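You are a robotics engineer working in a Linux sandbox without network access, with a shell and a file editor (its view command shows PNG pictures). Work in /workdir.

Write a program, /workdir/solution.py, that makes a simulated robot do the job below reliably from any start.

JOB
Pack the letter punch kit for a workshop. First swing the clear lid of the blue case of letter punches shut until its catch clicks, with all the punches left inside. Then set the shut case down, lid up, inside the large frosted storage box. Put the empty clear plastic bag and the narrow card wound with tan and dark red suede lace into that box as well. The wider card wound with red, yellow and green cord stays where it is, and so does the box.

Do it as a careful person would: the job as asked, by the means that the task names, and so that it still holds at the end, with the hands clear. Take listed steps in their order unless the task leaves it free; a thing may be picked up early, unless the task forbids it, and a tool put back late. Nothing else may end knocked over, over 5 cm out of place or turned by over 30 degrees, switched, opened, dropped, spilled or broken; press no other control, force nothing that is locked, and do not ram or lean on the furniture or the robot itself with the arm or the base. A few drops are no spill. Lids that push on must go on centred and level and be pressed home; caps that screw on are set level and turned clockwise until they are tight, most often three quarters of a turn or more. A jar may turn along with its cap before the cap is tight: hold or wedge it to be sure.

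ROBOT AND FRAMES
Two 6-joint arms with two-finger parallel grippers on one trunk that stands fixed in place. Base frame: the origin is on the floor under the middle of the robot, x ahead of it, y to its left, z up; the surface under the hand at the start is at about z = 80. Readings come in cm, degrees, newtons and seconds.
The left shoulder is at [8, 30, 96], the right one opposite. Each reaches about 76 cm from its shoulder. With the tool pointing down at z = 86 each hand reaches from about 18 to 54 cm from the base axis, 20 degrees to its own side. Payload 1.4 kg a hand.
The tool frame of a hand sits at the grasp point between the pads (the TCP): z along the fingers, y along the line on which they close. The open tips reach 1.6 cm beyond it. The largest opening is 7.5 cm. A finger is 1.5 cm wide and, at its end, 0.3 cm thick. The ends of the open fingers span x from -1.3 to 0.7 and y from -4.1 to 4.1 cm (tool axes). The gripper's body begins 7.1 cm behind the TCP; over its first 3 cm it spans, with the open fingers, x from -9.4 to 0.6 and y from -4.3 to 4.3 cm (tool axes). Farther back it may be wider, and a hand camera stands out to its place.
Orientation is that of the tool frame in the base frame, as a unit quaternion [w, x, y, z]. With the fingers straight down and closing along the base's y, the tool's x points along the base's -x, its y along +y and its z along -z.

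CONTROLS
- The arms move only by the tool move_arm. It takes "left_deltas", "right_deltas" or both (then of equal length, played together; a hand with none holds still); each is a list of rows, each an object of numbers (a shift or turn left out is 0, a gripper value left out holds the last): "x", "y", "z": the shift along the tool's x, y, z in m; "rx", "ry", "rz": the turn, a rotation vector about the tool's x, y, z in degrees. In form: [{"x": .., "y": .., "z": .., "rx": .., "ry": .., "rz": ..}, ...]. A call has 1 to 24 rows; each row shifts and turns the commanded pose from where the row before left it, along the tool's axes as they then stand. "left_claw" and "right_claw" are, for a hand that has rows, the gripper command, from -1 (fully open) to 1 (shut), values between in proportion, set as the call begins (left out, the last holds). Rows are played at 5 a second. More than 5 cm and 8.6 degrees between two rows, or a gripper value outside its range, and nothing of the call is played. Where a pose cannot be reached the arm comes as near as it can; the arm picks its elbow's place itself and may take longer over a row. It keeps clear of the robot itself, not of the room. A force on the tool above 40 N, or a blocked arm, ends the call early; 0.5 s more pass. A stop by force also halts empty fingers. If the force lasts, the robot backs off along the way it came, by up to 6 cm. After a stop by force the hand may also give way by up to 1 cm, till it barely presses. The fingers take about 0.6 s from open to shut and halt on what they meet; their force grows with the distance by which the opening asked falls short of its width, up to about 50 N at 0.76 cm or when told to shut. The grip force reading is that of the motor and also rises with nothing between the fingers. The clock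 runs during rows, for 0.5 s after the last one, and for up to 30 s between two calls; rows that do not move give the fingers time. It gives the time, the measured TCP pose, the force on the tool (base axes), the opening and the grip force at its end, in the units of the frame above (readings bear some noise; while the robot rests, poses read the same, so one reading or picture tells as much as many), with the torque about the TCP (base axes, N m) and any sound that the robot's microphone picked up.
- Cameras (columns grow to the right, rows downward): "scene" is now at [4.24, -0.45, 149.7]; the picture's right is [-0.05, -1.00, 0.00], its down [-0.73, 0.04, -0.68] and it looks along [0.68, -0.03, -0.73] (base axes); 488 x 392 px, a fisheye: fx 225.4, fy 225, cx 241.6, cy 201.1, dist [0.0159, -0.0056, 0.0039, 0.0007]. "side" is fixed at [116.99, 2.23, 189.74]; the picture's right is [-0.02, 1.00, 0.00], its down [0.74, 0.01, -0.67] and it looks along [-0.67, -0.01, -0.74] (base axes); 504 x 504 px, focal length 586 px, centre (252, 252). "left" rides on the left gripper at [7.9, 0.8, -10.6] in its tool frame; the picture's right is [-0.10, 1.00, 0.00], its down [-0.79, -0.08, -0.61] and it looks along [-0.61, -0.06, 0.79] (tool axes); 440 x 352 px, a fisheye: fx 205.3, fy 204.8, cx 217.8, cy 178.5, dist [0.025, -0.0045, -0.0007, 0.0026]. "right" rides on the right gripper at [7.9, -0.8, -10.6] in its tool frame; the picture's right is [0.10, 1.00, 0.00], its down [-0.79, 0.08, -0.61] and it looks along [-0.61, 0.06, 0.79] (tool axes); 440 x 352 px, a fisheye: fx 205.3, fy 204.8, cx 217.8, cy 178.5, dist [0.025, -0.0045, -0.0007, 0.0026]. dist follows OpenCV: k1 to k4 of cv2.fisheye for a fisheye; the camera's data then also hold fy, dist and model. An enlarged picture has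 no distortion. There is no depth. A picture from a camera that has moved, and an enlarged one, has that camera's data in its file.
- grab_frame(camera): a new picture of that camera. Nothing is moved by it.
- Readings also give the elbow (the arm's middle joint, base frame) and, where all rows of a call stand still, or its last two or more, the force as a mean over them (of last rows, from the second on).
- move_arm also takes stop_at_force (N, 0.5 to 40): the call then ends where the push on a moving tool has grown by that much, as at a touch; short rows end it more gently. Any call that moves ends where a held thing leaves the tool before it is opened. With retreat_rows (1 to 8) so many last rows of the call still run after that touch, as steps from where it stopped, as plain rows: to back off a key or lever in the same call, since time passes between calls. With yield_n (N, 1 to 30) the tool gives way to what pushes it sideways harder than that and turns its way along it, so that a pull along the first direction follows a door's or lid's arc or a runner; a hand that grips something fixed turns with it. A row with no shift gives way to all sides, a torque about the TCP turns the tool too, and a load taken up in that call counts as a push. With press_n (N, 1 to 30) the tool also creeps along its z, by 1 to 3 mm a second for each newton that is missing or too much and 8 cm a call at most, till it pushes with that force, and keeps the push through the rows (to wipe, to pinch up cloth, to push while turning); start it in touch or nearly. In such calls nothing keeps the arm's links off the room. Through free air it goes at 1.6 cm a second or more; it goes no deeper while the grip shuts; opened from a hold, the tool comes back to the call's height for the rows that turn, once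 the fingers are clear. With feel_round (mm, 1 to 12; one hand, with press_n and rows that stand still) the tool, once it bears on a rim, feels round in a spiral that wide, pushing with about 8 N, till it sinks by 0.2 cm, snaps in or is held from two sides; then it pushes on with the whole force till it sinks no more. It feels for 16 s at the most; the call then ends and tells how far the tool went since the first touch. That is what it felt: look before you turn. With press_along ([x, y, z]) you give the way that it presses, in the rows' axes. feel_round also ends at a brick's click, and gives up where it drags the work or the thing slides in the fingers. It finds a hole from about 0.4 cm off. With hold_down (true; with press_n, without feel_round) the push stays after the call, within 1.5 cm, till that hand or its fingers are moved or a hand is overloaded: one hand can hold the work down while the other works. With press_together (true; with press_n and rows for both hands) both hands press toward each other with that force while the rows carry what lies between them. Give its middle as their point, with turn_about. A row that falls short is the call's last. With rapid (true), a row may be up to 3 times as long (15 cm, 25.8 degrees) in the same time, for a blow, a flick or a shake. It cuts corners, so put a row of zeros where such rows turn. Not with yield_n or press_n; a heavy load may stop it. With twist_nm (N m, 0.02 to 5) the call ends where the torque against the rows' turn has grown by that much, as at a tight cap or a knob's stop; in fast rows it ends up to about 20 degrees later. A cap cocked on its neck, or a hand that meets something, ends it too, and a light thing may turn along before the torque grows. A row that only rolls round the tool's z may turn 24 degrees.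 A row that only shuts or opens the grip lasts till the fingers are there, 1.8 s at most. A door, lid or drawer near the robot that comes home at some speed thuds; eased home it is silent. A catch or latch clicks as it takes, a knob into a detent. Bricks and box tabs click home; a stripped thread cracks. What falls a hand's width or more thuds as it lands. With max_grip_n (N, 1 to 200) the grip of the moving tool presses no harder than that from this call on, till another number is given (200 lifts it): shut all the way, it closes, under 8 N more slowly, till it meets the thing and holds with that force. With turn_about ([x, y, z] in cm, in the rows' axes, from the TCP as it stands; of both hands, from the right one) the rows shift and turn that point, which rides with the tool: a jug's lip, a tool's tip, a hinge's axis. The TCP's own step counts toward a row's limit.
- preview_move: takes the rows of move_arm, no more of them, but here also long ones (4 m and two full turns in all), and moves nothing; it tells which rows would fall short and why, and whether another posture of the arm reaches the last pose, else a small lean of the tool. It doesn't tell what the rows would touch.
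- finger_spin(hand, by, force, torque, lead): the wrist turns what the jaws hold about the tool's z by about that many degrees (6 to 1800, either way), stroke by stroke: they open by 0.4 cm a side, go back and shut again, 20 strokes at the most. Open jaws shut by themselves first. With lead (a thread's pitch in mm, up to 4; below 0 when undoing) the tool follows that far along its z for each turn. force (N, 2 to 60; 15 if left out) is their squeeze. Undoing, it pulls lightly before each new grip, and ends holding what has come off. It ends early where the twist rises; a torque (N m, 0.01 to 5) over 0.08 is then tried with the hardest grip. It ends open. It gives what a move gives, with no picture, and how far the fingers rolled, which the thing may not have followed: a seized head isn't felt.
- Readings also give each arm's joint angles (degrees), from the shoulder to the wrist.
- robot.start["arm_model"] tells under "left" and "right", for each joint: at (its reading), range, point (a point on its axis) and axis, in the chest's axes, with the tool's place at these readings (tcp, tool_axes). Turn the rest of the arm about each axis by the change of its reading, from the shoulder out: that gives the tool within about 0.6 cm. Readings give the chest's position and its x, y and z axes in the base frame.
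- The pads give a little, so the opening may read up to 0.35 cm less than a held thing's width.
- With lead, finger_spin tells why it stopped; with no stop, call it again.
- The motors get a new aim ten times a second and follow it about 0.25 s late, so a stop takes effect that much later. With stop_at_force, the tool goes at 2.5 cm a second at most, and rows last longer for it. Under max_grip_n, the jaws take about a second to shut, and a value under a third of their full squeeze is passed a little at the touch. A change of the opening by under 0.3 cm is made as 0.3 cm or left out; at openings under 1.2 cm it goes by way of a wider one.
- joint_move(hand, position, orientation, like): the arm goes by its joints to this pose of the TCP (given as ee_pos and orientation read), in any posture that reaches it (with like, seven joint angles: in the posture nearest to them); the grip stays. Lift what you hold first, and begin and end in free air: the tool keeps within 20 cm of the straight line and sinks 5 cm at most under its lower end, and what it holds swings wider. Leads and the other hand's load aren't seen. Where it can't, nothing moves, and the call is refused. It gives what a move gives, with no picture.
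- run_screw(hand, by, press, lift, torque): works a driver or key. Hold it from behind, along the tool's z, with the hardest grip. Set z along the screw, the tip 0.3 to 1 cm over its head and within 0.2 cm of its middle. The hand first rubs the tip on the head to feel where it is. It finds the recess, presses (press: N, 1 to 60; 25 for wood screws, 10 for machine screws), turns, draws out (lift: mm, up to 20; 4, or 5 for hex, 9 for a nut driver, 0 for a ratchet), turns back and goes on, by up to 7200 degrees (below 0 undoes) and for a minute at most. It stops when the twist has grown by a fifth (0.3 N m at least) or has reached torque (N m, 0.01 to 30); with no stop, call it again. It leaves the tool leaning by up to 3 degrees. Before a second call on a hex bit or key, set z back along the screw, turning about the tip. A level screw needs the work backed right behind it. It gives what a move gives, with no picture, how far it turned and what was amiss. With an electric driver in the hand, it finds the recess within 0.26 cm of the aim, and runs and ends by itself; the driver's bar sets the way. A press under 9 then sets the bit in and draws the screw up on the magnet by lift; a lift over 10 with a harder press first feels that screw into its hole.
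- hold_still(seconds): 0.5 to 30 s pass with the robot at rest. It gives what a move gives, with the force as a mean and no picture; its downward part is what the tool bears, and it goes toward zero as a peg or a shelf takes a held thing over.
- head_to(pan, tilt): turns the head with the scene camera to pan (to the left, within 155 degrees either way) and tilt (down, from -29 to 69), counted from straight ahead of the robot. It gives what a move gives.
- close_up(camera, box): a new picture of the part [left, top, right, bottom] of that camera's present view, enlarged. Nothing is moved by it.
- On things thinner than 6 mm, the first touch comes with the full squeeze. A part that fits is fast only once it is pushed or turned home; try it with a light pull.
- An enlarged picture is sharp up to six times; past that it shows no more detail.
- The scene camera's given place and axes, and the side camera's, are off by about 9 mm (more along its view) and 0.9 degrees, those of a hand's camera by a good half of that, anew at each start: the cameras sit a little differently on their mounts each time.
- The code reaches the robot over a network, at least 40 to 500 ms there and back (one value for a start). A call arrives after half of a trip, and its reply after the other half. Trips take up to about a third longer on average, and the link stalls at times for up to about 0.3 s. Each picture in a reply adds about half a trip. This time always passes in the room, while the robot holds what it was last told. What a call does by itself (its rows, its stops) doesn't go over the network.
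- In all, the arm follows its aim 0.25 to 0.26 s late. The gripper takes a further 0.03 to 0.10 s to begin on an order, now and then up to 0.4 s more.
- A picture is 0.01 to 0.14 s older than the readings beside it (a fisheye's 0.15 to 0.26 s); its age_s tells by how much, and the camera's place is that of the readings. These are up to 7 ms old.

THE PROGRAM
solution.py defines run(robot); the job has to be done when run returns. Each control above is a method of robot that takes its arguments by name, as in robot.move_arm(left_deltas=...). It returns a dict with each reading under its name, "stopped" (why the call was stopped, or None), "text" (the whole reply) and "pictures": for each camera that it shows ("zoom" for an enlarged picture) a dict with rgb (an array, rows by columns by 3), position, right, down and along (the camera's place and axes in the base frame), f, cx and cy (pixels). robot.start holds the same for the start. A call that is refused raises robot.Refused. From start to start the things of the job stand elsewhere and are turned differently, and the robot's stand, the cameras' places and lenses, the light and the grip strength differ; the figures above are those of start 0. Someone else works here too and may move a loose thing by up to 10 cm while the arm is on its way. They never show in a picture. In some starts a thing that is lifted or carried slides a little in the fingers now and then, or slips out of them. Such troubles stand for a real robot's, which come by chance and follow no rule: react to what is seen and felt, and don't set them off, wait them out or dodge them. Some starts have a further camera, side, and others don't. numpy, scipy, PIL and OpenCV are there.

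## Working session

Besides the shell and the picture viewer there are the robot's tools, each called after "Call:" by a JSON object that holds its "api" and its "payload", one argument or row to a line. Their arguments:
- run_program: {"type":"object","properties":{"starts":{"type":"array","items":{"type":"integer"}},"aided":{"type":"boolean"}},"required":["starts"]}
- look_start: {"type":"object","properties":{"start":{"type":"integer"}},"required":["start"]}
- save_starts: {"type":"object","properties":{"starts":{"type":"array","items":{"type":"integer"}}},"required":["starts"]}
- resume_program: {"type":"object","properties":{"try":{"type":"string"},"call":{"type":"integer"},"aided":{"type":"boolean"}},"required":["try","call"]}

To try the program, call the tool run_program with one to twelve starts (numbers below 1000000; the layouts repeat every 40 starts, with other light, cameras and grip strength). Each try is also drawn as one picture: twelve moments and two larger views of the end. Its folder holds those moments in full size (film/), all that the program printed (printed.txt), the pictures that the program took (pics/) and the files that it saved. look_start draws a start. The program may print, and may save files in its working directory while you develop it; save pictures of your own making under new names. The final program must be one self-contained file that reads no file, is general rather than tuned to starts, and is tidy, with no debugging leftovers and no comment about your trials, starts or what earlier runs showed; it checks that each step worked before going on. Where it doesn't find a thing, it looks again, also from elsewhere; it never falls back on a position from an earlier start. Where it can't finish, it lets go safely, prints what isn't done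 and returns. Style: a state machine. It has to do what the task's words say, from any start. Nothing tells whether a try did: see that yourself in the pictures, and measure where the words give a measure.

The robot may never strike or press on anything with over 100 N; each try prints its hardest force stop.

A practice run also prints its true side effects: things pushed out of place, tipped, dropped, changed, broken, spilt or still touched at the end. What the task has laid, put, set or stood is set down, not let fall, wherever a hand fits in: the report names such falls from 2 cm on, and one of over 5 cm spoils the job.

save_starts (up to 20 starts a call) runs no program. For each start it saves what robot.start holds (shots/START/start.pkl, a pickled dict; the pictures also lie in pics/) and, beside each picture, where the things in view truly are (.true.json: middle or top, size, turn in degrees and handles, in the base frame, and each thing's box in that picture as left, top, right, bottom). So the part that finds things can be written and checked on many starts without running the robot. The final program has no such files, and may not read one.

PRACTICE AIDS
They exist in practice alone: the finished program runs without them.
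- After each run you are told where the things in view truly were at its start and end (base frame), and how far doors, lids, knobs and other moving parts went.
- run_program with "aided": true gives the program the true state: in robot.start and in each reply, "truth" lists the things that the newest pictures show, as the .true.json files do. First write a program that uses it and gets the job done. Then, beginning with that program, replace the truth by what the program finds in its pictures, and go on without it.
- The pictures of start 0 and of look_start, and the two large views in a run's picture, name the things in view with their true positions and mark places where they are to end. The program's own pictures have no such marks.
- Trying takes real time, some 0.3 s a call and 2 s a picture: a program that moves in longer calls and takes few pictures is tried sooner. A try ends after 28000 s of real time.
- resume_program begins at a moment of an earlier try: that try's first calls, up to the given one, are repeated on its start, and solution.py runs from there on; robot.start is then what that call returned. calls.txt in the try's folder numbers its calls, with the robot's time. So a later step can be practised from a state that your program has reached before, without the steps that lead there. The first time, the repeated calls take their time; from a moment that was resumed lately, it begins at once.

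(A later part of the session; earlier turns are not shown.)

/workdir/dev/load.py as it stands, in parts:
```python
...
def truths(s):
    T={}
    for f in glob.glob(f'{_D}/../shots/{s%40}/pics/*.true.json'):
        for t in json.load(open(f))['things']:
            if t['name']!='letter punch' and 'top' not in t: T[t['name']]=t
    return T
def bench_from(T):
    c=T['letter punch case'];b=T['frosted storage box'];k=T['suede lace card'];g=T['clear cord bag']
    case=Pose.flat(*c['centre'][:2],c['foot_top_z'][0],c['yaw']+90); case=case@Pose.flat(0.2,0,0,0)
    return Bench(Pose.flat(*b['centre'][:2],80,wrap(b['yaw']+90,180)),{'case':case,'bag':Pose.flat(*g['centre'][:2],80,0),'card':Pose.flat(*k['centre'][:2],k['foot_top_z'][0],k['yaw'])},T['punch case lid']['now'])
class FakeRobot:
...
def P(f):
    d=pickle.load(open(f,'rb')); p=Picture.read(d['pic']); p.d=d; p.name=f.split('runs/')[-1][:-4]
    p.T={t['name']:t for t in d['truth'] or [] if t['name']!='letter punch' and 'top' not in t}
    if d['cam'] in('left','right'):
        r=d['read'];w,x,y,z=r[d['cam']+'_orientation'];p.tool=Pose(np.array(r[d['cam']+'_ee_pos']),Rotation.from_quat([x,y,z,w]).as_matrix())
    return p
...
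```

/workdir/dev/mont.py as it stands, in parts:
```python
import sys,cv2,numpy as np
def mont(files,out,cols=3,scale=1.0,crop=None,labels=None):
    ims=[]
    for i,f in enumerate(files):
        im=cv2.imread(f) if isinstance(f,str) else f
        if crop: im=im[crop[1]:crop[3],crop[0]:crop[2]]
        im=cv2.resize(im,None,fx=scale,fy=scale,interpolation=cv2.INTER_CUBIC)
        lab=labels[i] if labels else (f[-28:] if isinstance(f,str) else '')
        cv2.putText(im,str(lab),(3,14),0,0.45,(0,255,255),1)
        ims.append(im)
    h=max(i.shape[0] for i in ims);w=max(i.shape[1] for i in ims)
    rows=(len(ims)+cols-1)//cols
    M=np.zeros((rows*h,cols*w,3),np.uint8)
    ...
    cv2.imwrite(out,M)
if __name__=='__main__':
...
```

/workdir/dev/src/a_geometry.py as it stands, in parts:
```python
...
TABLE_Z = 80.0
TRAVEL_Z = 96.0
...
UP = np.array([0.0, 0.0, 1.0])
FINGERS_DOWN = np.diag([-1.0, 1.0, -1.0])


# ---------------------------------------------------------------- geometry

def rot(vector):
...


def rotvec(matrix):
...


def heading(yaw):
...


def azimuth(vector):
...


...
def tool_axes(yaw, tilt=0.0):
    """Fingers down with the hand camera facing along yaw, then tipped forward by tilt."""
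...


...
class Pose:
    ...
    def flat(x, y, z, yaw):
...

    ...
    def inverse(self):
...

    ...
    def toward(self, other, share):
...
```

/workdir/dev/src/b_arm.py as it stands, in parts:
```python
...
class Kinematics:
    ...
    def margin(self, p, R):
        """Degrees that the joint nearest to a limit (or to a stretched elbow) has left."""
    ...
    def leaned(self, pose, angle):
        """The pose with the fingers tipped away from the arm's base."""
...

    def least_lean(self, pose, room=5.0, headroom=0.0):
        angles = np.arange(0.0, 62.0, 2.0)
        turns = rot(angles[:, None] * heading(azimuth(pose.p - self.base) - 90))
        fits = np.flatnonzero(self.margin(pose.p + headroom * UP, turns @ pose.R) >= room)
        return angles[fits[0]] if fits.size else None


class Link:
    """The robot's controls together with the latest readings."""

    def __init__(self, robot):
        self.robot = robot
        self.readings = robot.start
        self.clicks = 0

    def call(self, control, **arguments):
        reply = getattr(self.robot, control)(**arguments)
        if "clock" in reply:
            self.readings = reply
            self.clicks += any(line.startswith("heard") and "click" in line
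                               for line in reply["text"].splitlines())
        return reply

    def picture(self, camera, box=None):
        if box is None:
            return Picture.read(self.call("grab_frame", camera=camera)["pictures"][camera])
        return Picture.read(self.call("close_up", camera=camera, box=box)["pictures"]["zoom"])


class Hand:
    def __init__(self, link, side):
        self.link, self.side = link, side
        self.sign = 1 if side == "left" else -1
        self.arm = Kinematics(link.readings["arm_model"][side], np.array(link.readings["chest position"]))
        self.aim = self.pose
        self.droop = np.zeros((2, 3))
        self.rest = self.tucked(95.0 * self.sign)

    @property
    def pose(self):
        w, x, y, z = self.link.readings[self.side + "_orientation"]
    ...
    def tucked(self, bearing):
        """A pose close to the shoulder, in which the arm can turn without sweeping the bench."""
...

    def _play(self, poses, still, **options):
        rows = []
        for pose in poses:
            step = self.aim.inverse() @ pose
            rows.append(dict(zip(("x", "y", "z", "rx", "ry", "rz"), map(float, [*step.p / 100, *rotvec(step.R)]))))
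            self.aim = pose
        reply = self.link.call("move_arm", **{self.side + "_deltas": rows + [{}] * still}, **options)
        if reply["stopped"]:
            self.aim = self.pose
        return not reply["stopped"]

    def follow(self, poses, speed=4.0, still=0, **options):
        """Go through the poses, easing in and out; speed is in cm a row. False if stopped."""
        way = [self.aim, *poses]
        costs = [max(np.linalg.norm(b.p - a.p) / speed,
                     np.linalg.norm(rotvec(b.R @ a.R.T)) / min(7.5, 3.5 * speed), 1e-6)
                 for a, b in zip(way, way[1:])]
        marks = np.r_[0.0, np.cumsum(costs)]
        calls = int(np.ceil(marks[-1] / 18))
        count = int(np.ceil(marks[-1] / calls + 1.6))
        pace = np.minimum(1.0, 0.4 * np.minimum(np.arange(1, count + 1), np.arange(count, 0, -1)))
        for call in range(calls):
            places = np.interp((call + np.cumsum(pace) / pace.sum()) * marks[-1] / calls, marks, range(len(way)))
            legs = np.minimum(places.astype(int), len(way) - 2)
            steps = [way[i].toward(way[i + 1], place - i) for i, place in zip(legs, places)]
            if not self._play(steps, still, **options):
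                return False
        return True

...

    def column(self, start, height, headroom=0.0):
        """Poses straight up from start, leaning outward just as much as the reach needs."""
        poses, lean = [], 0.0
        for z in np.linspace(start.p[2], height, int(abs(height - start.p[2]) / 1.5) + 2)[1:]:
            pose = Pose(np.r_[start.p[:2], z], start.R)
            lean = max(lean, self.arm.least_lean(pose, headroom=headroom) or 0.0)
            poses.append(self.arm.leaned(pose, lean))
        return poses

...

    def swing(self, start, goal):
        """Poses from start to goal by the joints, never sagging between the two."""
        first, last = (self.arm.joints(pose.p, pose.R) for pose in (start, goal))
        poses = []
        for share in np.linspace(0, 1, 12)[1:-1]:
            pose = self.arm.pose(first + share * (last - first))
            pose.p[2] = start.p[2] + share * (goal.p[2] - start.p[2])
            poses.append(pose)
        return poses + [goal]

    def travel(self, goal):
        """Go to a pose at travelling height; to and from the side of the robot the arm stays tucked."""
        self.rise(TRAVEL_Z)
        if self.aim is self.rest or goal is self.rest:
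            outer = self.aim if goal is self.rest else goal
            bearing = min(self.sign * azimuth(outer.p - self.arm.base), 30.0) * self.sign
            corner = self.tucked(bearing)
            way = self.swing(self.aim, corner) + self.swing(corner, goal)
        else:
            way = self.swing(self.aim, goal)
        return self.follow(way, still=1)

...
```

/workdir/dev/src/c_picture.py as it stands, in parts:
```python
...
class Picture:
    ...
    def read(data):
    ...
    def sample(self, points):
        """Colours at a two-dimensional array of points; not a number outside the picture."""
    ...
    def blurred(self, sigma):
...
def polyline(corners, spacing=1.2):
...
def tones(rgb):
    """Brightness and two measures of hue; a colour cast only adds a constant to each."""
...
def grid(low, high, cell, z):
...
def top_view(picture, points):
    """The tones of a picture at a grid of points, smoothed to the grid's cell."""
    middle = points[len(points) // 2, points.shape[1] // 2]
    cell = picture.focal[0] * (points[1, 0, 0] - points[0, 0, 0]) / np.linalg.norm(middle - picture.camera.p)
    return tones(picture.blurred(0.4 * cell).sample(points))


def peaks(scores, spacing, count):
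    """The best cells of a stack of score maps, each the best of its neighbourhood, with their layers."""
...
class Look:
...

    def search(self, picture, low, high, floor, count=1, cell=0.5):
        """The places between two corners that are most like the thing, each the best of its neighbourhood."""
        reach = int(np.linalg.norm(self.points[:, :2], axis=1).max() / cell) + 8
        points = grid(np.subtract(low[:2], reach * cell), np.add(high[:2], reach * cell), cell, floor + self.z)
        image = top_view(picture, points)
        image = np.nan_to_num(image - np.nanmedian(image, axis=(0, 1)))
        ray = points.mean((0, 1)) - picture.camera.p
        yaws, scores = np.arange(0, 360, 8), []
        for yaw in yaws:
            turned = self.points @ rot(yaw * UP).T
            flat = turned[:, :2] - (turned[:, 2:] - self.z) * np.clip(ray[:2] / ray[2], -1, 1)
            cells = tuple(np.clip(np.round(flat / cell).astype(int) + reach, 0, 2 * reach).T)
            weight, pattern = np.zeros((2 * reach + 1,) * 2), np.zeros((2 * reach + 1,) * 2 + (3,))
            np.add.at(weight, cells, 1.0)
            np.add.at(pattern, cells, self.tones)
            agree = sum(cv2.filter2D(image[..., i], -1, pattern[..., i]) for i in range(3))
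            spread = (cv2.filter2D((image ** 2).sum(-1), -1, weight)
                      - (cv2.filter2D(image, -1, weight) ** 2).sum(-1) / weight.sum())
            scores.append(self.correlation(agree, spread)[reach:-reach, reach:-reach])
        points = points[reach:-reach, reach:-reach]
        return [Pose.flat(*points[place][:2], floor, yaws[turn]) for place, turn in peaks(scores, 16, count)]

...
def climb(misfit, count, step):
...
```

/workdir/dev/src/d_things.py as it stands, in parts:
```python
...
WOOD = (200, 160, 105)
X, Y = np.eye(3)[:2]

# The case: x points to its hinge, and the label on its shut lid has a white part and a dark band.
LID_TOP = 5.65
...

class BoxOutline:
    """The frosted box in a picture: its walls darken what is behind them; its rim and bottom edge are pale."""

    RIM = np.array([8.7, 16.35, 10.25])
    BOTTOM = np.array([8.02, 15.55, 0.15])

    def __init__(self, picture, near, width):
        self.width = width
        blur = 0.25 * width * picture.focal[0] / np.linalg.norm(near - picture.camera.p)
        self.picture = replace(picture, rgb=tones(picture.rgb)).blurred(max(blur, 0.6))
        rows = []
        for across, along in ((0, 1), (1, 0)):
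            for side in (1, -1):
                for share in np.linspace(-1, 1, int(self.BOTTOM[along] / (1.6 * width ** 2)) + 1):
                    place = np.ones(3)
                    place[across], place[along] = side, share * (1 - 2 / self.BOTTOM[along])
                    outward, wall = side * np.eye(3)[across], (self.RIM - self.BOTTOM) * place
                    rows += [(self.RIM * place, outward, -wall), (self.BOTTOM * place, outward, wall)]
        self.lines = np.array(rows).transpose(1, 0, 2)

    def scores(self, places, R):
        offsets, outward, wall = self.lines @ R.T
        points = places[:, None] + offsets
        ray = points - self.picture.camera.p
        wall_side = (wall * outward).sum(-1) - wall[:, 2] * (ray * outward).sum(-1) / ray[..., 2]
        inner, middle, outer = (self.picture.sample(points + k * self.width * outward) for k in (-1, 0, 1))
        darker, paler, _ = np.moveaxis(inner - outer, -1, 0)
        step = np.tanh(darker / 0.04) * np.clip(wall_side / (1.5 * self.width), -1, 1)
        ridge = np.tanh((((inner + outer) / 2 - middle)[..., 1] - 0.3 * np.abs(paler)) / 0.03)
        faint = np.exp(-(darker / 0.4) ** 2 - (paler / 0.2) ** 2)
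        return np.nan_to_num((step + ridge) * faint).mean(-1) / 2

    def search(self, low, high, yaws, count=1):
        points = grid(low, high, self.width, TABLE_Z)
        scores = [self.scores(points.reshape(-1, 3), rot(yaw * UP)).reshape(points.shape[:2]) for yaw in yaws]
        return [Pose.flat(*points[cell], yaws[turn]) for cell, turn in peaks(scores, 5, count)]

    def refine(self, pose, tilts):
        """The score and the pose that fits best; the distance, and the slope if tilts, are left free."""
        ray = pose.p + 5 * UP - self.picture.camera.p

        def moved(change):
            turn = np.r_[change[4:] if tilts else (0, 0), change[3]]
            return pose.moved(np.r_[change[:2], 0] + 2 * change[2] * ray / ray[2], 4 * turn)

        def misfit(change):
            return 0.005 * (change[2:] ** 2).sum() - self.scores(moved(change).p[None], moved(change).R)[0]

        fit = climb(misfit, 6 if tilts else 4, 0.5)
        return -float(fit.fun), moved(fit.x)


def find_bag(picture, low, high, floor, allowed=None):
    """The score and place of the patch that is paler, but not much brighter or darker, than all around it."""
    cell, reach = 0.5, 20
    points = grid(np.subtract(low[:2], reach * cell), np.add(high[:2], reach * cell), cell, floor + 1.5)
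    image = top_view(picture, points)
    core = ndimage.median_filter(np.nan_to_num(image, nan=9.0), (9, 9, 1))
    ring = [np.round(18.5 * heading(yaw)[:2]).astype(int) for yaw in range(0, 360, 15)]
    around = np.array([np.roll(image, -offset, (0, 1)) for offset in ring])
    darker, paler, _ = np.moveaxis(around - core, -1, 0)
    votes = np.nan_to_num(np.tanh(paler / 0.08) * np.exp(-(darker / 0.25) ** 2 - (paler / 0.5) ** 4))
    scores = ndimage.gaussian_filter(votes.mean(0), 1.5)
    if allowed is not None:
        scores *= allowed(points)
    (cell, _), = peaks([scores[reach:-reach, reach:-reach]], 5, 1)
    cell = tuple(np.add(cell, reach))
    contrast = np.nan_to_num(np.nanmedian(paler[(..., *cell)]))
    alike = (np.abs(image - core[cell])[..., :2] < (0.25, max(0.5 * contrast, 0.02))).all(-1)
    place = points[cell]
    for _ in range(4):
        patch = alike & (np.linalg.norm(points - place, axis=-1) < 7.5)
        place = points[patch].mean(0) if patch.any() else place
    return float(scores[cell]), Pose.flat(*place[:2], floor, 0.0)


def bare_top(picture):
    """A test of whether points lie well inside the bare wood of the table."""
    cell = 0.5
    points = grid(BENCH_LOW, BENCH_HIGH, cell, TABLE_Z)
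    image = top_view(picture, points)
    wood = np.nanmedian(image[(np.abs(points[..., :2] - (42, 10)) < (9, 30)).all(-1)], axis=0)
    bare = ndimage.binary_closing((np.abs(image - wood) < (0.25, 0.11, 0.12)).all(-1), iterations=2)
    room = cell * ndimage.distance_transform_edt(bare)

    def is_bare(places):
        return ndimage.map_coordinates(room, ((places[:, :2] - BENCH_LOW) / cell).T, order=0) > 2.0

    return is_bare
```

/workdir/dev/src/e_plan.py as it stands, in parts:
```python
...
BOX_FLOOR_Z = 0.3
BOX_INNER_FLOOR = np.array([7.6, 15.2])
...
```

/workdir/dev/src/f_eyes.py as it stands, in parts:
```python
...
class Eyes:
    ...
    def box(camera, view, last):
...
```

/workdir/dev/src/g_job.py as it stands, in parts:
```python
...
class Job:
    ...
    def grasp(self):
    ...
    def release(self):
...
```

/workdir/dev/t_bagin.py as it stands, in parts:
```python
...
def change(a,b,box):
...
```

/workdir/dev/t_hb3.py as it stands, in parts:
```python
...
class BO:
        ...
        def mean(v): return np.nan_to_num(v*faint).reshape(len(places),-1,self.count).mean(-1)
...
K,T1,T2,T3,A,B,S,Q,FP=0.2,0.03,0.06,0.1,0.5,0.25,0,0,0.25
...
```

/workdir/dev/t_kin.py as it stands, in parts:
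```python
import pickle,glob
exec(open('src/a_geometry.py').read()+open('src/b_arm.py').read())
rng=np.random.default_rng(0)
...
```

```bash
cd /workdir/dev; cp -r src src_v1; python3 - <<'E'
import re
def sub(f,a,b):
    s=open(f).read(); assert s.count(a)==1,(f,a,s.count(a)); open(f,'w').write(s.replace(a,b))
def between(f,a,b,new):
    s=open(f).read(); i=s.index(a); j=s.index(b,i) if b else len(s); open(f,'w').write(s[:i]+new+s[j:])

f='src/b_arm.py'
between(f,'    def least_lean(','class Link:','''    def least_lean(self, pose):
        """The smallest lean that brings the pose well within reach, or else the best one."""
        angles = np.array(sorted(range(-30, 62, 2), key=abs), float)
        turns = rot(angles[:, None] * heading(azimuth(pose.p - self.base) - 90))
        return angles[np.minimum(self.margin(pose.p, turns @ pose.R), 5.0).argmax()]


''')
sub(f,'''        self.rest = self.tucked(95.0 * self.sign)
''','''        self.parked = False
''')
between(f,'    def _play(','    def follow(','''    def _play(self, poses, still, **options):
        rows, way = [], [self.aim, *poses]
        for step in (a.inverse() @ b for a, b in zip(way, poses)):
            rows.append(dict(zip(("x", "y", "z", "rx", "ry", "rz"), map(float, [*step.p / 100, *rotvec(step.R)]))))
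        reply = self.link.call("move_arm", **{self.side + "_deltas": rows + [{}] * still}, **options)
        finished = not reply["stopped"] and "out of reach" not in reply["text"]
        self.aim = way[-1] if finished else self.pose
        return finished

''')
between(f,'    def column(','    def swing(','''    def column(self, start, height):
        """Poses straight up from start, leaning just as much as the reach needs."""
        poses, lean = [], 0.0
        for z in np.linspace(start.p[2], height, int(abs(height - start.p[2]) / 1.5) + 2)[1:]:
            pose = Pose(np.r_[start.p[:2], z], start.R)
            lean = max(lean, self.arm.least_lean(pose), key=abs)
            poses.append(self.arm.leaned(pose, lean))
        return poses

    def rise(self, height, **options):
        return self.aim.p[2] > height - 0.3 or self.follow(self.column(self.aim, height), **options)

''')
between(f,'    def travel(',None,'''    def corner(self, pose):
        """The tucked pose by way of which the hand goes between its parking place and a pose over the bench."""
        return self.tucked(min(self.sign * azimuth(pose.p - self.arm.base), 30.0) * self.sign)

    def travel(self, *goals):
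        """Go through poses at travelling height."""
        if not self.rise(TRAVEL_Z, speed=2.5):
            return False
        way = [self.aim, *([self.corner(goals[0])] if self.parked else []), *goals]
        self.parked = False
        return self.follow([pose for a, b in zip(way, way[1:]) for pose in self.swing(a, b)], still=1)

    def park(self):
        """Fold the arm away beside the robot. There it hardly droops, so its pose also tells its aim."""
        for _ in range(3):
            if not self.parked:
                self.parked = self.travel(self.corner(self.aim), self.tucked(95.0 * self.sign))
                self.parked &= bool(np.linalg.norm(self.pose.p - self.aim.p) < 5.0)
                self.aim = self.pose

    def creep(self, shift):
        return self.follow([self.aim.moved(shift)], speed=1.2, still=1)

    def nudge(self, goal, gain=1.0):
        """Go to goal, allowing for a running mean of how far the soft arm rests from its aim."""
        pose = self.pose
        self.droop += gain * (np.array([pose.p - self.aim.p, rotvec(pose.R @ self.aim.R.T)]) - self.droop)
        self.droop = np.clip(self.droop, -MOST_DROOP, MOST_DROOP)
        return self.follow([goal.moved(*-self.droop)], speed=1.5, still=1)

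    @property
    def lag(self):
        """How far the hand stands above its aim: it grows as the hand comes to bear on something."""
        return self.pose.p[2] - self.aim.p[2]

    def lower(self, goal):
        """Sink to a point in short steps, or till the hand comes to bear; gives the height that is left."""
        free = max(self.lag, 0.0)
        for _ in range(int((self.pose.p[2] - goal[2]) / 1.1) + 3):
            miss = goal - self.pose.p
            if miss[2] > -0.25 or self.lag > free + 1.3:
                break
            if not self.creep(np.r_[0.5 * miss[:2], max(miss[2], -1.1)]):
                break
        return self.pose.p[2] - goal[2]

    def touch_down(self, lowest):
        """Sink till the hand stands still and bears a little on what is under it, but not below lowest."""
        while self.pose.p[2] > lowest:
            before = self.pose.p[2]
            if not self.creep(-0.7 * UP) or self.lag > (0.9 if before - self.pose.p[2] < 0.2 else 2.2):
                break
''')
sub(f,'''class Hand:
''','''class Hand:
    """An arm, with its aim: the commanded pose, which the soft arm follows only roughly."""

''')
sub('src/a_geometry.py','''FINGERS_DOWN = np.diag([-1.0, 1.0, -1.0])
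''','''FINGERS_DOWN = np.diag([-1.0, 1.0, -1.0])
FINGERTIP = np.array([0.0, 0.0, 1.6])
MOST_DROOP = 6.0
''')

f='src/c_picture.py'
sub(f,'def search(self, picture, low, high, floor, count=1, cell=0.5):','def search(self, picture, low, high, floor, yaws=range(0, 360, 8), count=1):')
sub(f,'''        reach = int(np.linalg.norm(self.points[:, :2], axis=1).max() / cell) + 8
''','''        cell = 0.5
        reach = int(np.linalg.norm(self.points[:, :2], axis=1).max() / cell) + 8
''')
sub(f,'        yaws, scores = np.arange(0, 360, 8), []\n','        scores = []\n')

f='src/d_things.py'
between(f,'class BoxOutline:','def find_bag(','''class BoxOutline:
    """The frosted box in a picture: its rim and its bottom edge are faint pale lines with a small step across."""

    RIM = np.array([8.78, 16.5, 10.35])
    BOTTOM = np.array([8.1, 15.7, 0.15])

    def __init__(self, picture, near, width):
        self.width = width
        self.stretch = min(int(np.ceil(5 / width ** 2)), 20)
        blur = 0.25 * width * picture.focal[0] / np.linalg.norm(near - picture.camera.p)
        self.picture = replace(picture, rgb=tones(picture.rgb)).blurred(max(blur, 0.6))
        rows = []
        for loop in (self.BOTTOM, self.RIM):
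            for across, along, stretches in ((0, 1, 3), (1, 0, 2)):
                for side in (1, -1):
                    for share in np.linspace(-1, 1, stretches * self.stretch):
                        place = np.ones(3)
                        place[across], place[along] = side, share * (1 - 2 / self.BOTTOM[along])
                        rows.append((loop * place, side * np.eye(3)[across]))
        self.lines = np.array(rows).transpose(1, 0, 2)

    def scores(self, places, R):
        offsets, outward = self.lines @ R.T
        points = places[:, None] + offsets
        inner, middle, outer = (self.picture.sample(points + k * self.width * outward) for k in (-1, 0, 1))
        step, ridge = inner - outer, (inner + outer) / 2 - middle
        faint = np.exp(-(step[..., 0] / 0.4) ** 2 - (step[..., 1] / 0.25) ** 2)

        def by_stretch(evidence):
            return np.nan_to_num(np.tanh(evidence) * faint).reshape(len(places), -1, self.stretch).mean(-1)

        return (by_stretch(ridge @ PALENESS / 0.03) + 0.5 * np.abs(by_stretch(step @ PALENESS / 0.06))
                + 0.25 * np.abs(by_stretch(step[..., 0] / 0.1))).mean(-1)

    def search(self, low, high, turns, count):
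        points = grid(low, high, self.width, TABLE_Z)
        scores = [self.scores(points.reshape(-1, 3), R).reshape(points.shape[:2]) for R in turns]
        return [Pose(points[cell], turns[turn]) for cell, turn in peaks(scores, 5, count)]

    def refine(self, pose, tilts):
        """The score and the pose that fits best; the distance, and the slope if tilts, are left free."""
        ray = pose.p + 3 * UP - self.picture.camera.p

        def moved(change):
            turn = np.r_[change[4:] if tilts else (0, 0), change[3]]
            return pose.moved(np.r_[change[:2], 0] + 1.5 * change[2] * ray / ray[2], 4 * turn)

        def misfit(change):
            return 0.005 * (change[2:] ** 2).sum() - self.scores(moved(change).p[None], moved(change).R)[0]

        fit = climb(misfit, 6 if tilts else 4, 0.6)
        return -float(fit.fun), moved(fit.x)


''')
sub(f,'X, Y = np.eye(3)[:2]\n','PALENESS = np.float32([0.2, 1.0, 0.0])  # the mix of tones in which the wood\'s grain cancels\nX, Y = np.eye(3)[:2]\n')
sub(f,'def bare_top(','''def find_new_film(before, after, box):
    """How much paler a patch of the box's floor has become between two pictures, and its place."""
    points = box(grid(-BOX_INNER_FLOOR, BOX_INNER_FLOOR, 0.5, 2.0))
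    paler = (top_view(before, points) - top_view(after, points))[..., 1]
    scores = ndimage.median_filter(np.nan_to_num(paler - np.median(np.nan_to_num(paler))), 9)
    (cell, _), = peaks([scores], 5, 1)
    return float(scores[cell]), Pose.flat(*points[cell][:2], TABLE_Z + BOX_FLOOR_Z, 0.0)


def bare_top(''')
sub(f,"points[1, 0, 0] - points[0, 0, 0]","") if False else None
sub('src/c_picture.py','(points[1, 0, 0] - points[0, 0, 0]) / np.linalg.norm(middle - picture.camera.p)','np.linalg.norm(points[1, 0] - points[0, 0]) / np.linalg.norm(middle - picture.camera.p)')
E
```

```text
(no output)
```

```bash
cd /workdir/dev; cat > src/e_plan.py <<'E'


# ---------------------------------------------------------------- planning

# The box: its origin lies under its middle and y runs along its length. Half sizes are (across, along).
BOX_RIM_Z = 10.5
BOX_FLOOR_Z = 0.3
BOX_INNER_FLOOR = np.array([7.6, 15.2])
BOX_INNER_RIM = np.array([8.2, 15.9])
BOX_OUTER_RIM = np.array([8.65, 16.4])

HAND_CAMERA = np.array([8.7, 0.0, -11.8])

# The way of the shut fingertips from behind the open lid to above its front, as (x, z) in the case's frame.
LID_WAY = ((12.0, 4.6), (5.5, 8.6), (2.0, 8.6), (-1.2, 7.3))


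@dataclass(frozen=True)
class Kind:
    """How a thing is handled. Its origin lies under its middle and y runs along its length."""
    name: str
    half: tuple        # half width and half length
    height: float
    grip_z: float      # height of the grasp point over its underside
    grip_y: tuple      # grasp places along its length, the best first
    rolls: tuple       # sideways leans that the grasp may have
    looks: tuple       # heights of the fingertips over its top at which the aim is corrected
    widths: tuple      # openings that show it to be in the fingers
    force: float
    release: float     # opening that lets it go
    drop_z: float      # height of the grasp point over the support when it is let go
    carry_z: float     # height of the grasp point in transit
    sag: float         # how far its weight pulls the hand down

    def grasps(self):
        """Tool poses in the thing's frame, each with a cost."""
        return [(Pose(np.array([0.0, y, self.grip_z]), rot([0, roll, 0]) @ tool_axes(yaw, tilt)),
                 0.1 * abs(y - self.grip_y[0]) + 0.006 * abs(tilt - 15) + 0.08 * abs(roll))
                for y in self.grip_y for yaw in (90, -90) for tilt in range(-5, 45, 5) for roll in self.rolls]


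CASE = Kind("case", half=(3.7, 8.5), height=LID_TOP, grip_z=3.3, grip_y=(0.0, -0.8, 0.8), rolls=(0,),
            looks=(4.2, 2.7, 1.6, 0.8, 0.65, 0.5), widths=(6.6, 7.4), force=200, release=7.5, drop_z=3.3,
            carry_z=96.5, sag=2.0)
BAG = Kind("bag", half=(6.0, 6.0), height=4.0, grip_z=2.0, grip_y=(0.0,), rolls=(0, -7, 7),
           looks=(5.0,), widths=(0.05, 1.5), force=200, release=4.0, drop_z=3.6, carry_z=100.0, sag=0.0)
CARD = Kind("card", half=(3.2, 5.6), height=2.4, grip_z=1.9, grip_y=(-1.0, 0.0, -2.0), rolls=(0, -7, 7),
            looks=(4.2, 1.6), widths=(5.2, 6.8), force=12, release=7.2, drop_z=1.9, carry_z=96.0, sag=0.0)
KINDS = (CASE, BAG, CARD)


def hand_outline(opening):
    """Points on the outside of the fingers, body and camera, in the tool frame."""
    inner = opening / 2
    one_side = polyline([(0.8, inner + 0.3, 1.6), (0.5, inner + 2.7, -5.3), (0.5, inner + 2.7, -6.4),
                         (-9.9, inner + 2.5, -6.4), (-9.9, inner + 2.5, -5.2), (-5.5, inner + 2.0, -3.8),
                         (-0.4, inner + 0.3, 1.6)], 1.6)
    one_side = np.vstack([one_side, [(-9.4, 4.3, -10.0), (0.6, 4.3, -10.0)]])
    camera = HAND_CAMERA + np.vstack([np.eye(3), -np.eye(3)]) * [1.8, 2.2, 1.8]
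    return np.vstack([one_side, one_side * [1, -1, 1], camera, polyline([(-1, 0, -11.4), (7, 0, -11.2)], 2.0),
                      polyline([(-9.4, 0, -7), (-9.4, 0, -13), (-7.3, 0, -20)], 3.0)])


def outside(points, half):
    """Signed distance from a rectangle round the origin, measured along its axes."""
    return (np.abs(points[..., :2]) - half).max(-1)


@dataclass
class Bench:
    """What a survey showed: the box, the pose of each kind of thing, and where the top is bare."""
    box: Pose = None
    things: dict = field(default_factory=dict)
    lid_down: bool = False
    is_bare: object = None

    def in_box(self, pose):
        return outside(self.box.inverse()(pose.p), BOX_INNER_FLOOR) < 0

    def clearance(self, points, inside, without):
        """Least distance of each set of points from the box and from the case."""
        local = self.box.inverse()(points)
        if inside:
            share = np.clip(local[..., 2:] / BOX_RIM_Z, 0, 1)
            wall = -outside(local, BOX_INNER_FLOOR + share * (BOX_INNER_RIM - BOX_INNER_FLOOR))
        else:
            wall = outside(local, BOX_OUTER_RIM)
        gap = np.maximum(wall, local[..., 2] - BOX_RIM_Z)
        if without is not CASE:
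            local = self.things[CASE].inverse()(points)
            gap = np.minimum(gap, np.maximum(outside(local, CASE.half), local[..., 2] - CASE.height))
        return gap.min(-1)


@dataclass
class Transfer:
    """One pick and place. Source and target are in the survey's terms, the rest in those of the arm's readings."""
    kind: Kind
    hand: Hand
    grasp: Pose         # the tool's pose in the thing's frame
    source: Pose
    target: Pose
    into_box: bool
    seen: Pose = None   # the thing as the hand's camera shows it
    shift: Pose = None  # from the survey's terms to the arm's, near the target
    attempts: int = 0
    putting_back: bool = False

    def release_pose(self):
        """Where the tool is when it lets go."""
        target = self.target if self.shift is None else self.shift @ self.target
        return (target @ self.grasp).moved((self.kind.drop_z - self.kind.grip_z) * UP)


class Planner:
    """Chooses hand, grasp and place. A score is about the least clearance in cm; reach counts alike."""

    BEST = 2.0
    GOOD = 0.8
    USABLE = 0.1

    def __init__(self, hands):
        self.hands = hands

    def lid_sweep(self, case, lid_down):
        """The hand and the poses that swing the lid down (or only lead to pressing it, if it is down)."""
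        tips = case([(x, 3.0, z) for x, z in LID_WAY[-1 if lid_down else 0:]])
        options = []
        for hand in self.hands:
            bearing = azimuth(tips[0] - hand.arm.base)
            for roll in (0, -45, 45, -90, 90):
                for lean in range(15, 60, 5):
                    R = hand.arm.leaned(Pose(tips[0], tool_axes(bearing + roll)), lean).R
                    way = tips - R @ FINGERTIP
                    room = hand.arm.margin(np.vstack([way, way[-1] - 4 * UP]), np.array([R] * (len(way) + 1))).min()
                    camera = (R @ HAND_CAMERA)[2] - 6.0
                    score = min(room / 6, camera, 1.5) - 0.02 * lean - 0.004 * abs(roll) - 0.004 * abs(bearing)
                    options.append((score, hand, [Pose(p, R) for p in way]))
        return max(options, key=lambda option: option[0])[1:]

    @staticmethod
    def box_view(hand, box, release):
        """A pose turned like the one in which the hand lets go, from which its camera sees the box from end to end."""
        forward = box.R[:, 1] * np.sign(box.R[:, 1] @ np.cross(release.R[:, 1], UP))
        options = []
        for tilt in range(0, 45, 5):
            R = tool_axes(azimuth(forward), tilt)
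            for z in (TRAVEL_Z + 1, TRAVEL_Z + 4, TRAVEL_Z + 7):
                camera = R @ HAND_CAMERA + (z - TABLE_Z) * UP
                best = -BOX_INNER_FLOOR[1] - camera[2] * np.tan(np.radians(tilt - 3)) - camera @ forward
                for ahead in range(0, 21, 3):
                    p = box.p + (best + ahead) * forward + (z - TABLE_Z) * UP
                    score = min(hand.arm.margin(p, R) / 2, 3.0) - 0.1 * ahead - 0.02 * abs(tilt - 12) - 0.02 * z
                    options.append((score, Pose(p, R)))
        return max(options, key=lambda option: option[0])[1]

    @staticmethod
    def reach(hand, kind, p, R, straight):
        arm = hand.arm
        low = np.minimum(arm.margin(p, R), arm.margin(p + straight * UP, R))
        top = p * [1, 1, 0] + (kind.carry_z + kind.sag) * UP
        out = (p - arm.base) * [1, 1, 0]
        axis = np.cross(out / np.linalg.norm(out, axis=-1, keepdims=True), UP)
        high = np.max([arm.margin(top, rot(lean * axis) @ R) for lean in (0, 12, 24)], axis=0)
        return np.minimum(low, high + 3) / 6

    def scores(self, bench, kind, hand, places, picking, inside, grasps=None):
        """Score of each grasp (columns) with the thing at each of the places (rows)."""
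        grasps, costs = zip(*(grasps or kind.grasps()))
        lift = 0.0 if picking else kind.drop_z - kind.grip_z
        p = np.vstack([place([grasp.p for grasp in grasps]) for place in places]) + lift * UP
        R = np.vstack([place.R @ np.array([grasp.R for grasp in grasps]) for place in places])
        straight = kind.height - kind.grip_z + 3.0 if picking else 3.0 + kind.sag
        score = np.minimum(self.reach(hand, kind, p, R, straight), self.BEST)
        some = score > -0.5
        points = hand_outline(7.5 if picking else kind.release) @ R[some].transpose(0, 2, 1) + p[some, None]
        score[some] = np.minimum(score[some], bench.clearance(points, inside, kind))
        return score.reshape(len(places), -1) - costs

    def box_places(self, bench, kind):
        """Places in the box, each with the highest score it may get: the case at one end, the rest beside it."""
        box = bench.box
        if kind is CASE:
            along = BOX_INNER_FLOOR[1] - CASE.half[1] - 0.4
            return [(box @ Pose.flat(0, end * along, BOX_FLOOR_Z, yaw + skew), 0.8 if skew else self.BEST)
                    for end in (1, -1) for yaw in (0, 180) for skew in (0, -6, 6)]
        case = bench.things[CASE]
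        middle = box.inverse()(case.p)[1]
        end = -np.sign(middle) or 1.0
        near, far = end * middle + CASE.half[1], BOX_INNER_FLOOR[1] + 0.2
        places = [(case @ Pose.flat(0, 0, CASE.height, yaw), 0.3) for yaw in (0, 180)]
        if far - near > (8.0 if kind is BAG else 2 * CARD.half[1]):
            shifts, skew = ((0.0, -1.0), 15) if kind is BAG else ((0.0,), 5)
            places += [(box @ Pose.flat(0, end * ((near + far) / 2 + shift), BOX_FLOOR_Z, yaw + turn),
                        1.0 if shift or turn else self.BEST)
                       for shift in shifts for yaw in (0, 180) for turn in (0, -skew, skew)]
        return places

    def box_scores(self, bench, kind, hand):
        places, ceilings = zip(*self.box_places(bench, kind))
        return places, np.minimum(self.scores(bench, kind, hand, places, False, True), np.array(ceilings)[:, None])

    def room_left(self, bench, case_place):
        """How well the card could be put in after the case has gone to this place."""
        later = Bench(bench.box, {CASE: case_place})
        return max(self.box_scores(later, CARD, hand)[1].max() for hand in self.hands)

    @staticmethod
    def table_places(bench, kind):
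        """Free places on the table where a thing may be passed on or gripped anew."""
        outline = polyline(np.array([(1, 1), (1, -1), (-1, -1), (-1, 1), (1, 1), (-1, -1)]) * kind.half, 2.0)
        outline = np.c_[outline, np.zeros(len(outline))]
        obstacles = [(bench.box.inverse(), BOX_OUTER_RIM + 2.5)] + [
            (pose.inverse(), np.add(other.half, 1.5)) for other, pose in bench.things.items() if other is not kind]
        own = bench.things[kind].inverse()
        places = []
        for x, y, _ in grid((28, -21), (52, 21), 3.0, TABLE_Z).reshape(-1, 3):
            for yaw in range(0, 360 if kind is CARD else 180, 15):
                place = Pose.flat(x, y, TABLE_Z, yaw)
                points = place(outline)
                if all(outside(frame(points), half).min() > 0 for frame, half in obstacles) \
                        and (bench.is_bare(points) | (outside(own(points), kind.half) < 2.5)).all():
                    places.append(place)
        return places

    def plan(self, bench, kind):
        """The next transfer of the thing: into the box if one hand can do that well, else to a better place."""
        source = bench.things[kind]
        sources = [source.moved(0, yaw * UP) for yaw in (range(0, 180, 15) if kind is BAG else (0,))]
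        picks, puts, options = {}, {}, []
        for hand in self.hands:
            picks[hand] = self.scores(bench, kind, hand, sources, True, False)
            places, put = self.box_scores(bench, kind, hand)
            if kind is CASE:
                put = np.minimum(put, [[self.room_left(bench, place) + 0.3] for place in places])
            puts[hand] = put.max(0)
            options.append(self.best(kind, hand, sources, picks[hand], places, put, True))
        direct = max(score for score, _ in options)
        places = self.table_places(bench, kind) if direct < self.GOOD else []
        if places:
            onward = np.max([np.minimum(self.scores(bench, kind, hand, places, True, False) - 0.6, puts[hand]).max(1)
                             for hand in self.hands], axis=0)
            way = np.array([0.004 * np.linalg.norm(place.p - source.p) for place in places])
            for hand in self.hands:
                put = np.minimum(self.scores(bench, kind, hand, places, False, False), onward[:, None] - 0.15)
                options.append(self.best(kind, hand, sources, picks[hand], places, put - way[:, None], False))
            options = options[:2] + [option for option in options[2:] if option[0] > direct + 0.15]
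        score, transfer = max(options, key=lambda option: option[0])
        note("plan", kind.name, direct, score)
        return transfer if score > self.USABLE else None

    @staticmethod
    def best(kind, hand, sources, pick, places, put, into_box):
        first, second = pick.max(0), put.max(0)
        both = np.minimum(first, second)
        choice = np.argmax(both + 0.1 * (first + second))
        return both[choice], Transfer(kind, hand, kind.grasps()[choice][0], sources[pick[:, choice].argmax()],
                                      places[put[:, choice].argmax()], into_box)

    def regripped(self, bench, transfer, grasp):
        """The grasp to go by, given the one that is seen: as much of its turn as the hand can follow."""
        options = [(Pose(grasp.p, transfer.grasp.toward(grasp, share).R), 0.0) for share in (1.0, 0.7, 0.4, 0.0)]
        scores, = self.scores(bench, transfer.kind, transfer.hand, [transfer.target], False, transfer.into_box,
                              options)
        return options[np.minimum(scores, 0.5).argmax()][0]
E
cat >> load.py <<'E'
NOTES=[]
def note(*a): NOTES.append(a)
E
python3 - <<'E'
s=open('/workdir/dev/load.py').read()
s=s.replace("{'case':case,'bag':","{CASE:case,BAG:").replace(",'card':Pose.flat",",CARD:Pose.flat")
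open('/workdir/dev/load.py','w').write(s)
E
cat > t_plan.py <<'E'
from load import *
import sys
rng=np.random.default_rng(int(sys.argv[1]))
def noisy(p,a,b): return p.moved(np.r_[rng.normal(0,a,2),0],rng.normal(0,b)*UP)
for s in map(int,sys.argv[2:]) if sys.argv[2:] else [i for i in range(40) if i!=26]:
    k=Link(FakeRobot(s));H=[Hand(k,'left'),Hand(k,'right')];B=bench_from(truths(s));cx=B.things[CASE].p[0]
    B.box=noisy(B.box,0.8,0.7);B.things={k:noisy(v,0.8,0.7) for k,v in B.things.items()}
    B.is_bare=lambda P:np.abs(P[...,0]-cx)<12.5
    pl=Planner(H);o=[];t0=time.time()
    for kind in KINDS:
        for i in range(4):
            t=pl.plan(B,kind);sc=NOTES[-1][-1]
            if t is None: o.append(f'{kind.name}:NONE {sc:.1f}');break
            tilt=np.degrees(np.arcsin(-(t.grasp.R[2,0])))
            loc=B.box.inverse()(t.target.p)
            v=''
            if t.into_box:
                w=pl.box_view(t.hand,B.box,t.release_pose());near=min(abs(np.degrees(np.arctan2(-q[0],q[2]))+3) if 0 else np.degrees(np.arctan2(-q[0],q[2])) for q in w.inverse()(B.box([(0,15.2,0),(0,-15.2,0)]))-HAND_CAMERA)
                v=f'v{near:.0f}/{t.hand.arm.margin(w.p,w.R):.0f}'
            o.append(f"{kind.name[:3]}:{t.hand.side[0].upper()}{tilt:.0f}"+(f">{'+' if loc[1]>0 else '-'}{'TOP' if loc[2]>2 else ''}" if t.into_box else f"~({t.target.p[0]:.0f},{t.target.p[1]:.0f},{t.target.yaw:.0f})")+f" {sc:.1f} {v}")
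            B.things[kind]=noisy(t.target,0.4 if t.into_box else 1.0,1 if t.into_box else 3)
            if t.into_box: break
    print(s,'| '.join(o),f'{time.time()-t0:.0f}s',flush=True)
E
(python3 t_plan.py 0 $(seq 0 19) > /tmp/p1.txt & python3 t_plan.py 0 $(seq 20 25) $(seq 27 39) > /tmp/p2.txt; wait); cat /tmp/p1.txt /tmp/p2.txt
```

```text
0 cas:R15>+ 1.4 v-3/13| bag:L15~(37,9,0) 1.2 | bag:R30>- 1.9 v-3/10| car:L5~(34,18,0) 1.0 | car:R25>- 1.5 v-3/10 9s
1 cas:R10>+ 1.0 v-3/10| bag:L15~(37,9,0) 1.2 | bag:R30>- 1.8 v-3/10| car:L15~(40,18,-30) 1.0 | car:L15~(40,18,-30) 1.1 | car:R25>- 1.5 v-3/10 14s
2 cas:R20>+ 1.6 v-3/9| bag:L15~(37,9,0) 1.2 | bag:R30>- 1.9 v-3/7| car:L15~(37,18,-60) 1.0 | car:L15~(37,18,-60) 1.1 | car:R25>- 1.5 v-3/7 20s
3 cas:R20>- 1.6 v-3/13| bag:R10>+ 1.7 v-3/13| car:L15~(37,9,60) 1.0 | car:R-0>+ 1.3 v-3/13 17s
4 cas:R15>+ 1.4 v-3/7| bag:L15~(40,15,150) 1.1 | bag:R30>- 1.9 v-3/12| car:L15~(37,18,-30) 1.1 | car:R25>- 1.5 v-3/12 10s
5 cas:R15>+ 1.4 v-3/7| bag:L15~(40,15,150) 1.2 | bag:R30>- 1.9 v-3/12| car:L15~(37,18,-45) 1.0 | car:R20>- 1.5 v-3/12 10s
6 cas:R20>+ 1.6 v-3/10| bag:R30>- 1.9 v-3/8| car:L15~(34,18,0) 1.1 | car:R25>- 1.5 v-3/8 15s
7 cas:R15>+ 1.4 v-3/12| bag:L15~(37,9,0) 1.2 | bag:R30>- 1.8 v-3/9| car:L15~(37,9,60) 1.0 | car:L15~(37,9,60) 1.2 | car:R-0>- 1.6 v-3/12 16s
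8 cas:R5>+ 1.6 v-3/12| bag:R35>- 1.0 v-3/12| car:L15~(31,21,-30) 1.1 | car:R20>- 1.6 v-3/12 11s
9 cas:R20>- 1.6 v-3/11| bag:L15~(34,18,150) 1.2 | bag:R30>+ 1.9 v-3/11| car:L15~(31,21,0) 1.1 | car:R25>+ 1.5 v-3/11 11s
10 cas:R20>+ 1.6 v-15/6| bag:L15~(46,12,150) 1.1 | bag:R30>- 1.9 v-3/8| car:L15~(40,12,0) 1.0 | car:R25>- 1.5 v-3/8 12s
11 cas:R5>+ 1.6 v-3/6| bag:R30>- 1.9 v-3/6| car:L15~(43,3,30) 1.0 | car:R-0>- 1.6 v-3/6 11s
12 cas:R5>- 1.5 v-3/10| bag:R35>+ 1.0 v-3/10| car:L15~(37,9,-135) 1.0 | car:R-0>+ 1.6 v-3/9 10s
13 cas:R15>+ 1.1 v-3/14| bag:L15~(34,18,150) 1.1 | bag:R30>- 1.9 v-3/9| car:L15~(31,21,0) 1.1 | car:R20>- 1.6 v-3/9 7s
14 cas:L15~(40,9,90) 1.2 | cas:R20>+ 1.6 v-3/8| bag:L15~(37,18,0) 1.1 | bag:R30>- 1.9 v-3/10| car:L15~(34,18,0) 1.0 | car:R25>- 1.5 v-3/10 8s
15 cas:R5>+ 1.6 v-3/10| bag:R30>- 1.9 v-3/10| car:L15~(31,21,-30) 1.1 | car:R25>- 1.5 v-3/10 10s
16 cas:R15>+ 1.4 v-3/13| bag:L15~(37,9,0) 1.2 | bag:R30>- 1.9 v-3/7| car:L15~(37,9,-135) 1.0 | car:R-5>- 1.6 v-3/13 9s
17 cas:R15>+ 1.4 v-3/7| bag:L15~(43,3,165) 1.2 | bag:R30>- 1.9 v-3/7| car:L15~(40,3,0) 1.0 | car:R-0>- 1.5 v-3/7 9s
18 cas:R5>+ 1.6 v-3/8| bag:R30>- 1.9 v-3/8| car:L15~(34,12,75) 1.1 | car:R-5>- 1.6 v-3/10 11s
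19 cas:R20>+ 1.6 v-3/12| bag:L15~(37,9,0) 1.2 | bag:R30>- 1.9 v-3/9| car:L15~(37,18,-30) 1.0 | car:R25>- 1.5 v-3/9 13s
20 cas:R20>+ 1.6 v-9/2| bag:R30>- 1.9 v-37/6| car:L15~(40,12,-15) 1.0 | car:R25>- 1.5 v-37/6 13s
21 cas:R25>+ 1.5 v-30/6| bag:L15~(43,3,165) 1.1 | bag:R30>- 1.9 v-15/2| car:L15~(43,3,-150) 1.0 | car:R-5>- 1.6 v-30/6 8s
22 cas:R20>- 1.6 v-3/18| bag:R10>+ 1.7 v-3/18| car:L15~(37,9,-135) 1.1 | car:R-0>+ 1.6 v-3/18 15s
23 cas:L40>- 1.3 v-3/16| bag:L10>+ 1.7 v-3/16| car:L15~(37,18,-30) 1.0 | car:R25>+ 1.5 v-3/14 6s
24 cas:R20>+ 1.6 v-3/15| bag:L15~(37,9,0) 1.2 | bag:R30>- 1.9 v-3/6| car:L15~(37,9,-135) 1.0 | car:R-5>- 1.5 v-3/15 11s
25 cas:R25>- 1.6 v-3/10| bag:L15~(37,9,0) 1.1 | bag:R30>+ 1.7 v-3/6| car:L15~(40,18,-30) 1.0 | car:R25>+ 1.5 v-3/6 10s
27 cas:R20>+ 1.6 v-3/12| bag:L15~(37,9,0) 1.2 | bag:R30>- 1.9 v-3/10| car:L15~(37,18,-30) 1.0 | car:R25>- 1.5 v-3/10 12s
28 cas:R20>- 1.6 v-3/18| bag:R-0>+ 1.6 v-3/18| car:L15~(37,9,60) 1.1 | car:R-0>+ 1.5 v-3/18 16s
29 cas:R20>+ 1.6 v-15/6| bag:L15~(43,15,150) 1.1 | bag:R35>- 1.0 v-3/6| car:L15~(37,9,30) 1.0 | car:R25>- 1.5 v-3/6 16s
30 cas:R20>- 1.6 v-3/11| bag:L15~(43,3,165) 1.2 | bag:R30>+ 1.7 v-3/8| car:L15~(43,3,-150) 1.0 | car:R-0>+ 1.6 v-3/11 11s
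31 cas:R5>- 1.6 v-3/16| bag:L15~(34,21,150) 1.1 | bag:R30>+ 1.8 v-3/16| car:L15~(34,21,-45) 1.0 | car:L15~(34,21,-45) 1.1 | car:R25>+ 1.5 v-3/16 15s
32 cas:R15>- 1.4 v-3/6| bag:L15~(46,12,150) 1.1 | bag:R30>+ 1.9 v-3/9| car:L15~(43,15,-30) 1.0 | car:R25>+ 1.5 v-3/9 10s
33 cas:R20>+ 1.6 v-3/10| bag:L15~(34,18,150) 1.1 | bag:R30>- 1.9 v-3/11| car:L15~(31,21,-30) 1.1 | car:R25>- 1.5 v-3/11 11s
34 cas:R20>- 1.6 v-3/13| bag:L15~(37,9,0) 1.2 | bag:R30>+ 1.9 v-3/8| car:L15~(37,18,-30) 1.1 | car:R20>+ 1.5 v-3/8 12s
35 cas:R5>+ 1.6 v-3/12| bag:R30>- 1.9 v-3/12| car:L15~(37,9,-135) 1.1 | car:R-0>- 1.4 v-3/9 9s
36 cas:R15>+ 1.4 v-3/7| bag:L15~(37,9,0) 1.2 | bag:R30>- 1.8 v-3/7| car:L15~(37,9,-135) 1.0 | car:R-0>- 1.5 v-3/7 10s
37 cas:L15~(40,6,75) 1.2 | cas:R20>+ 1.6 v-3/13| bag:L15~(37,9,90) 1.2 | bag:R30>- 1.8 v-3/11| car:L15~(37,9,-135) 1.0 | car:R-5>- 1.3 v-3/13 10s
38 cas:R15>+ 1.4 v-3/2| bag:L15~(43,3,165) 1.2 | bag:R30>- 1.9 v-3/2| car:L15~(40,15,-15) 1.1 | car:R20>- 1.6 v-3/2 9s
39 cas:R20>+ 1.6 v-3/10| bag:L15~(37,9,0) 1.2 | bag:R30>- 1.9 v-3/9| car:L15~(37,9,-135) 1.0 | car:R-0>- 1.6 v-3/10 11s
```

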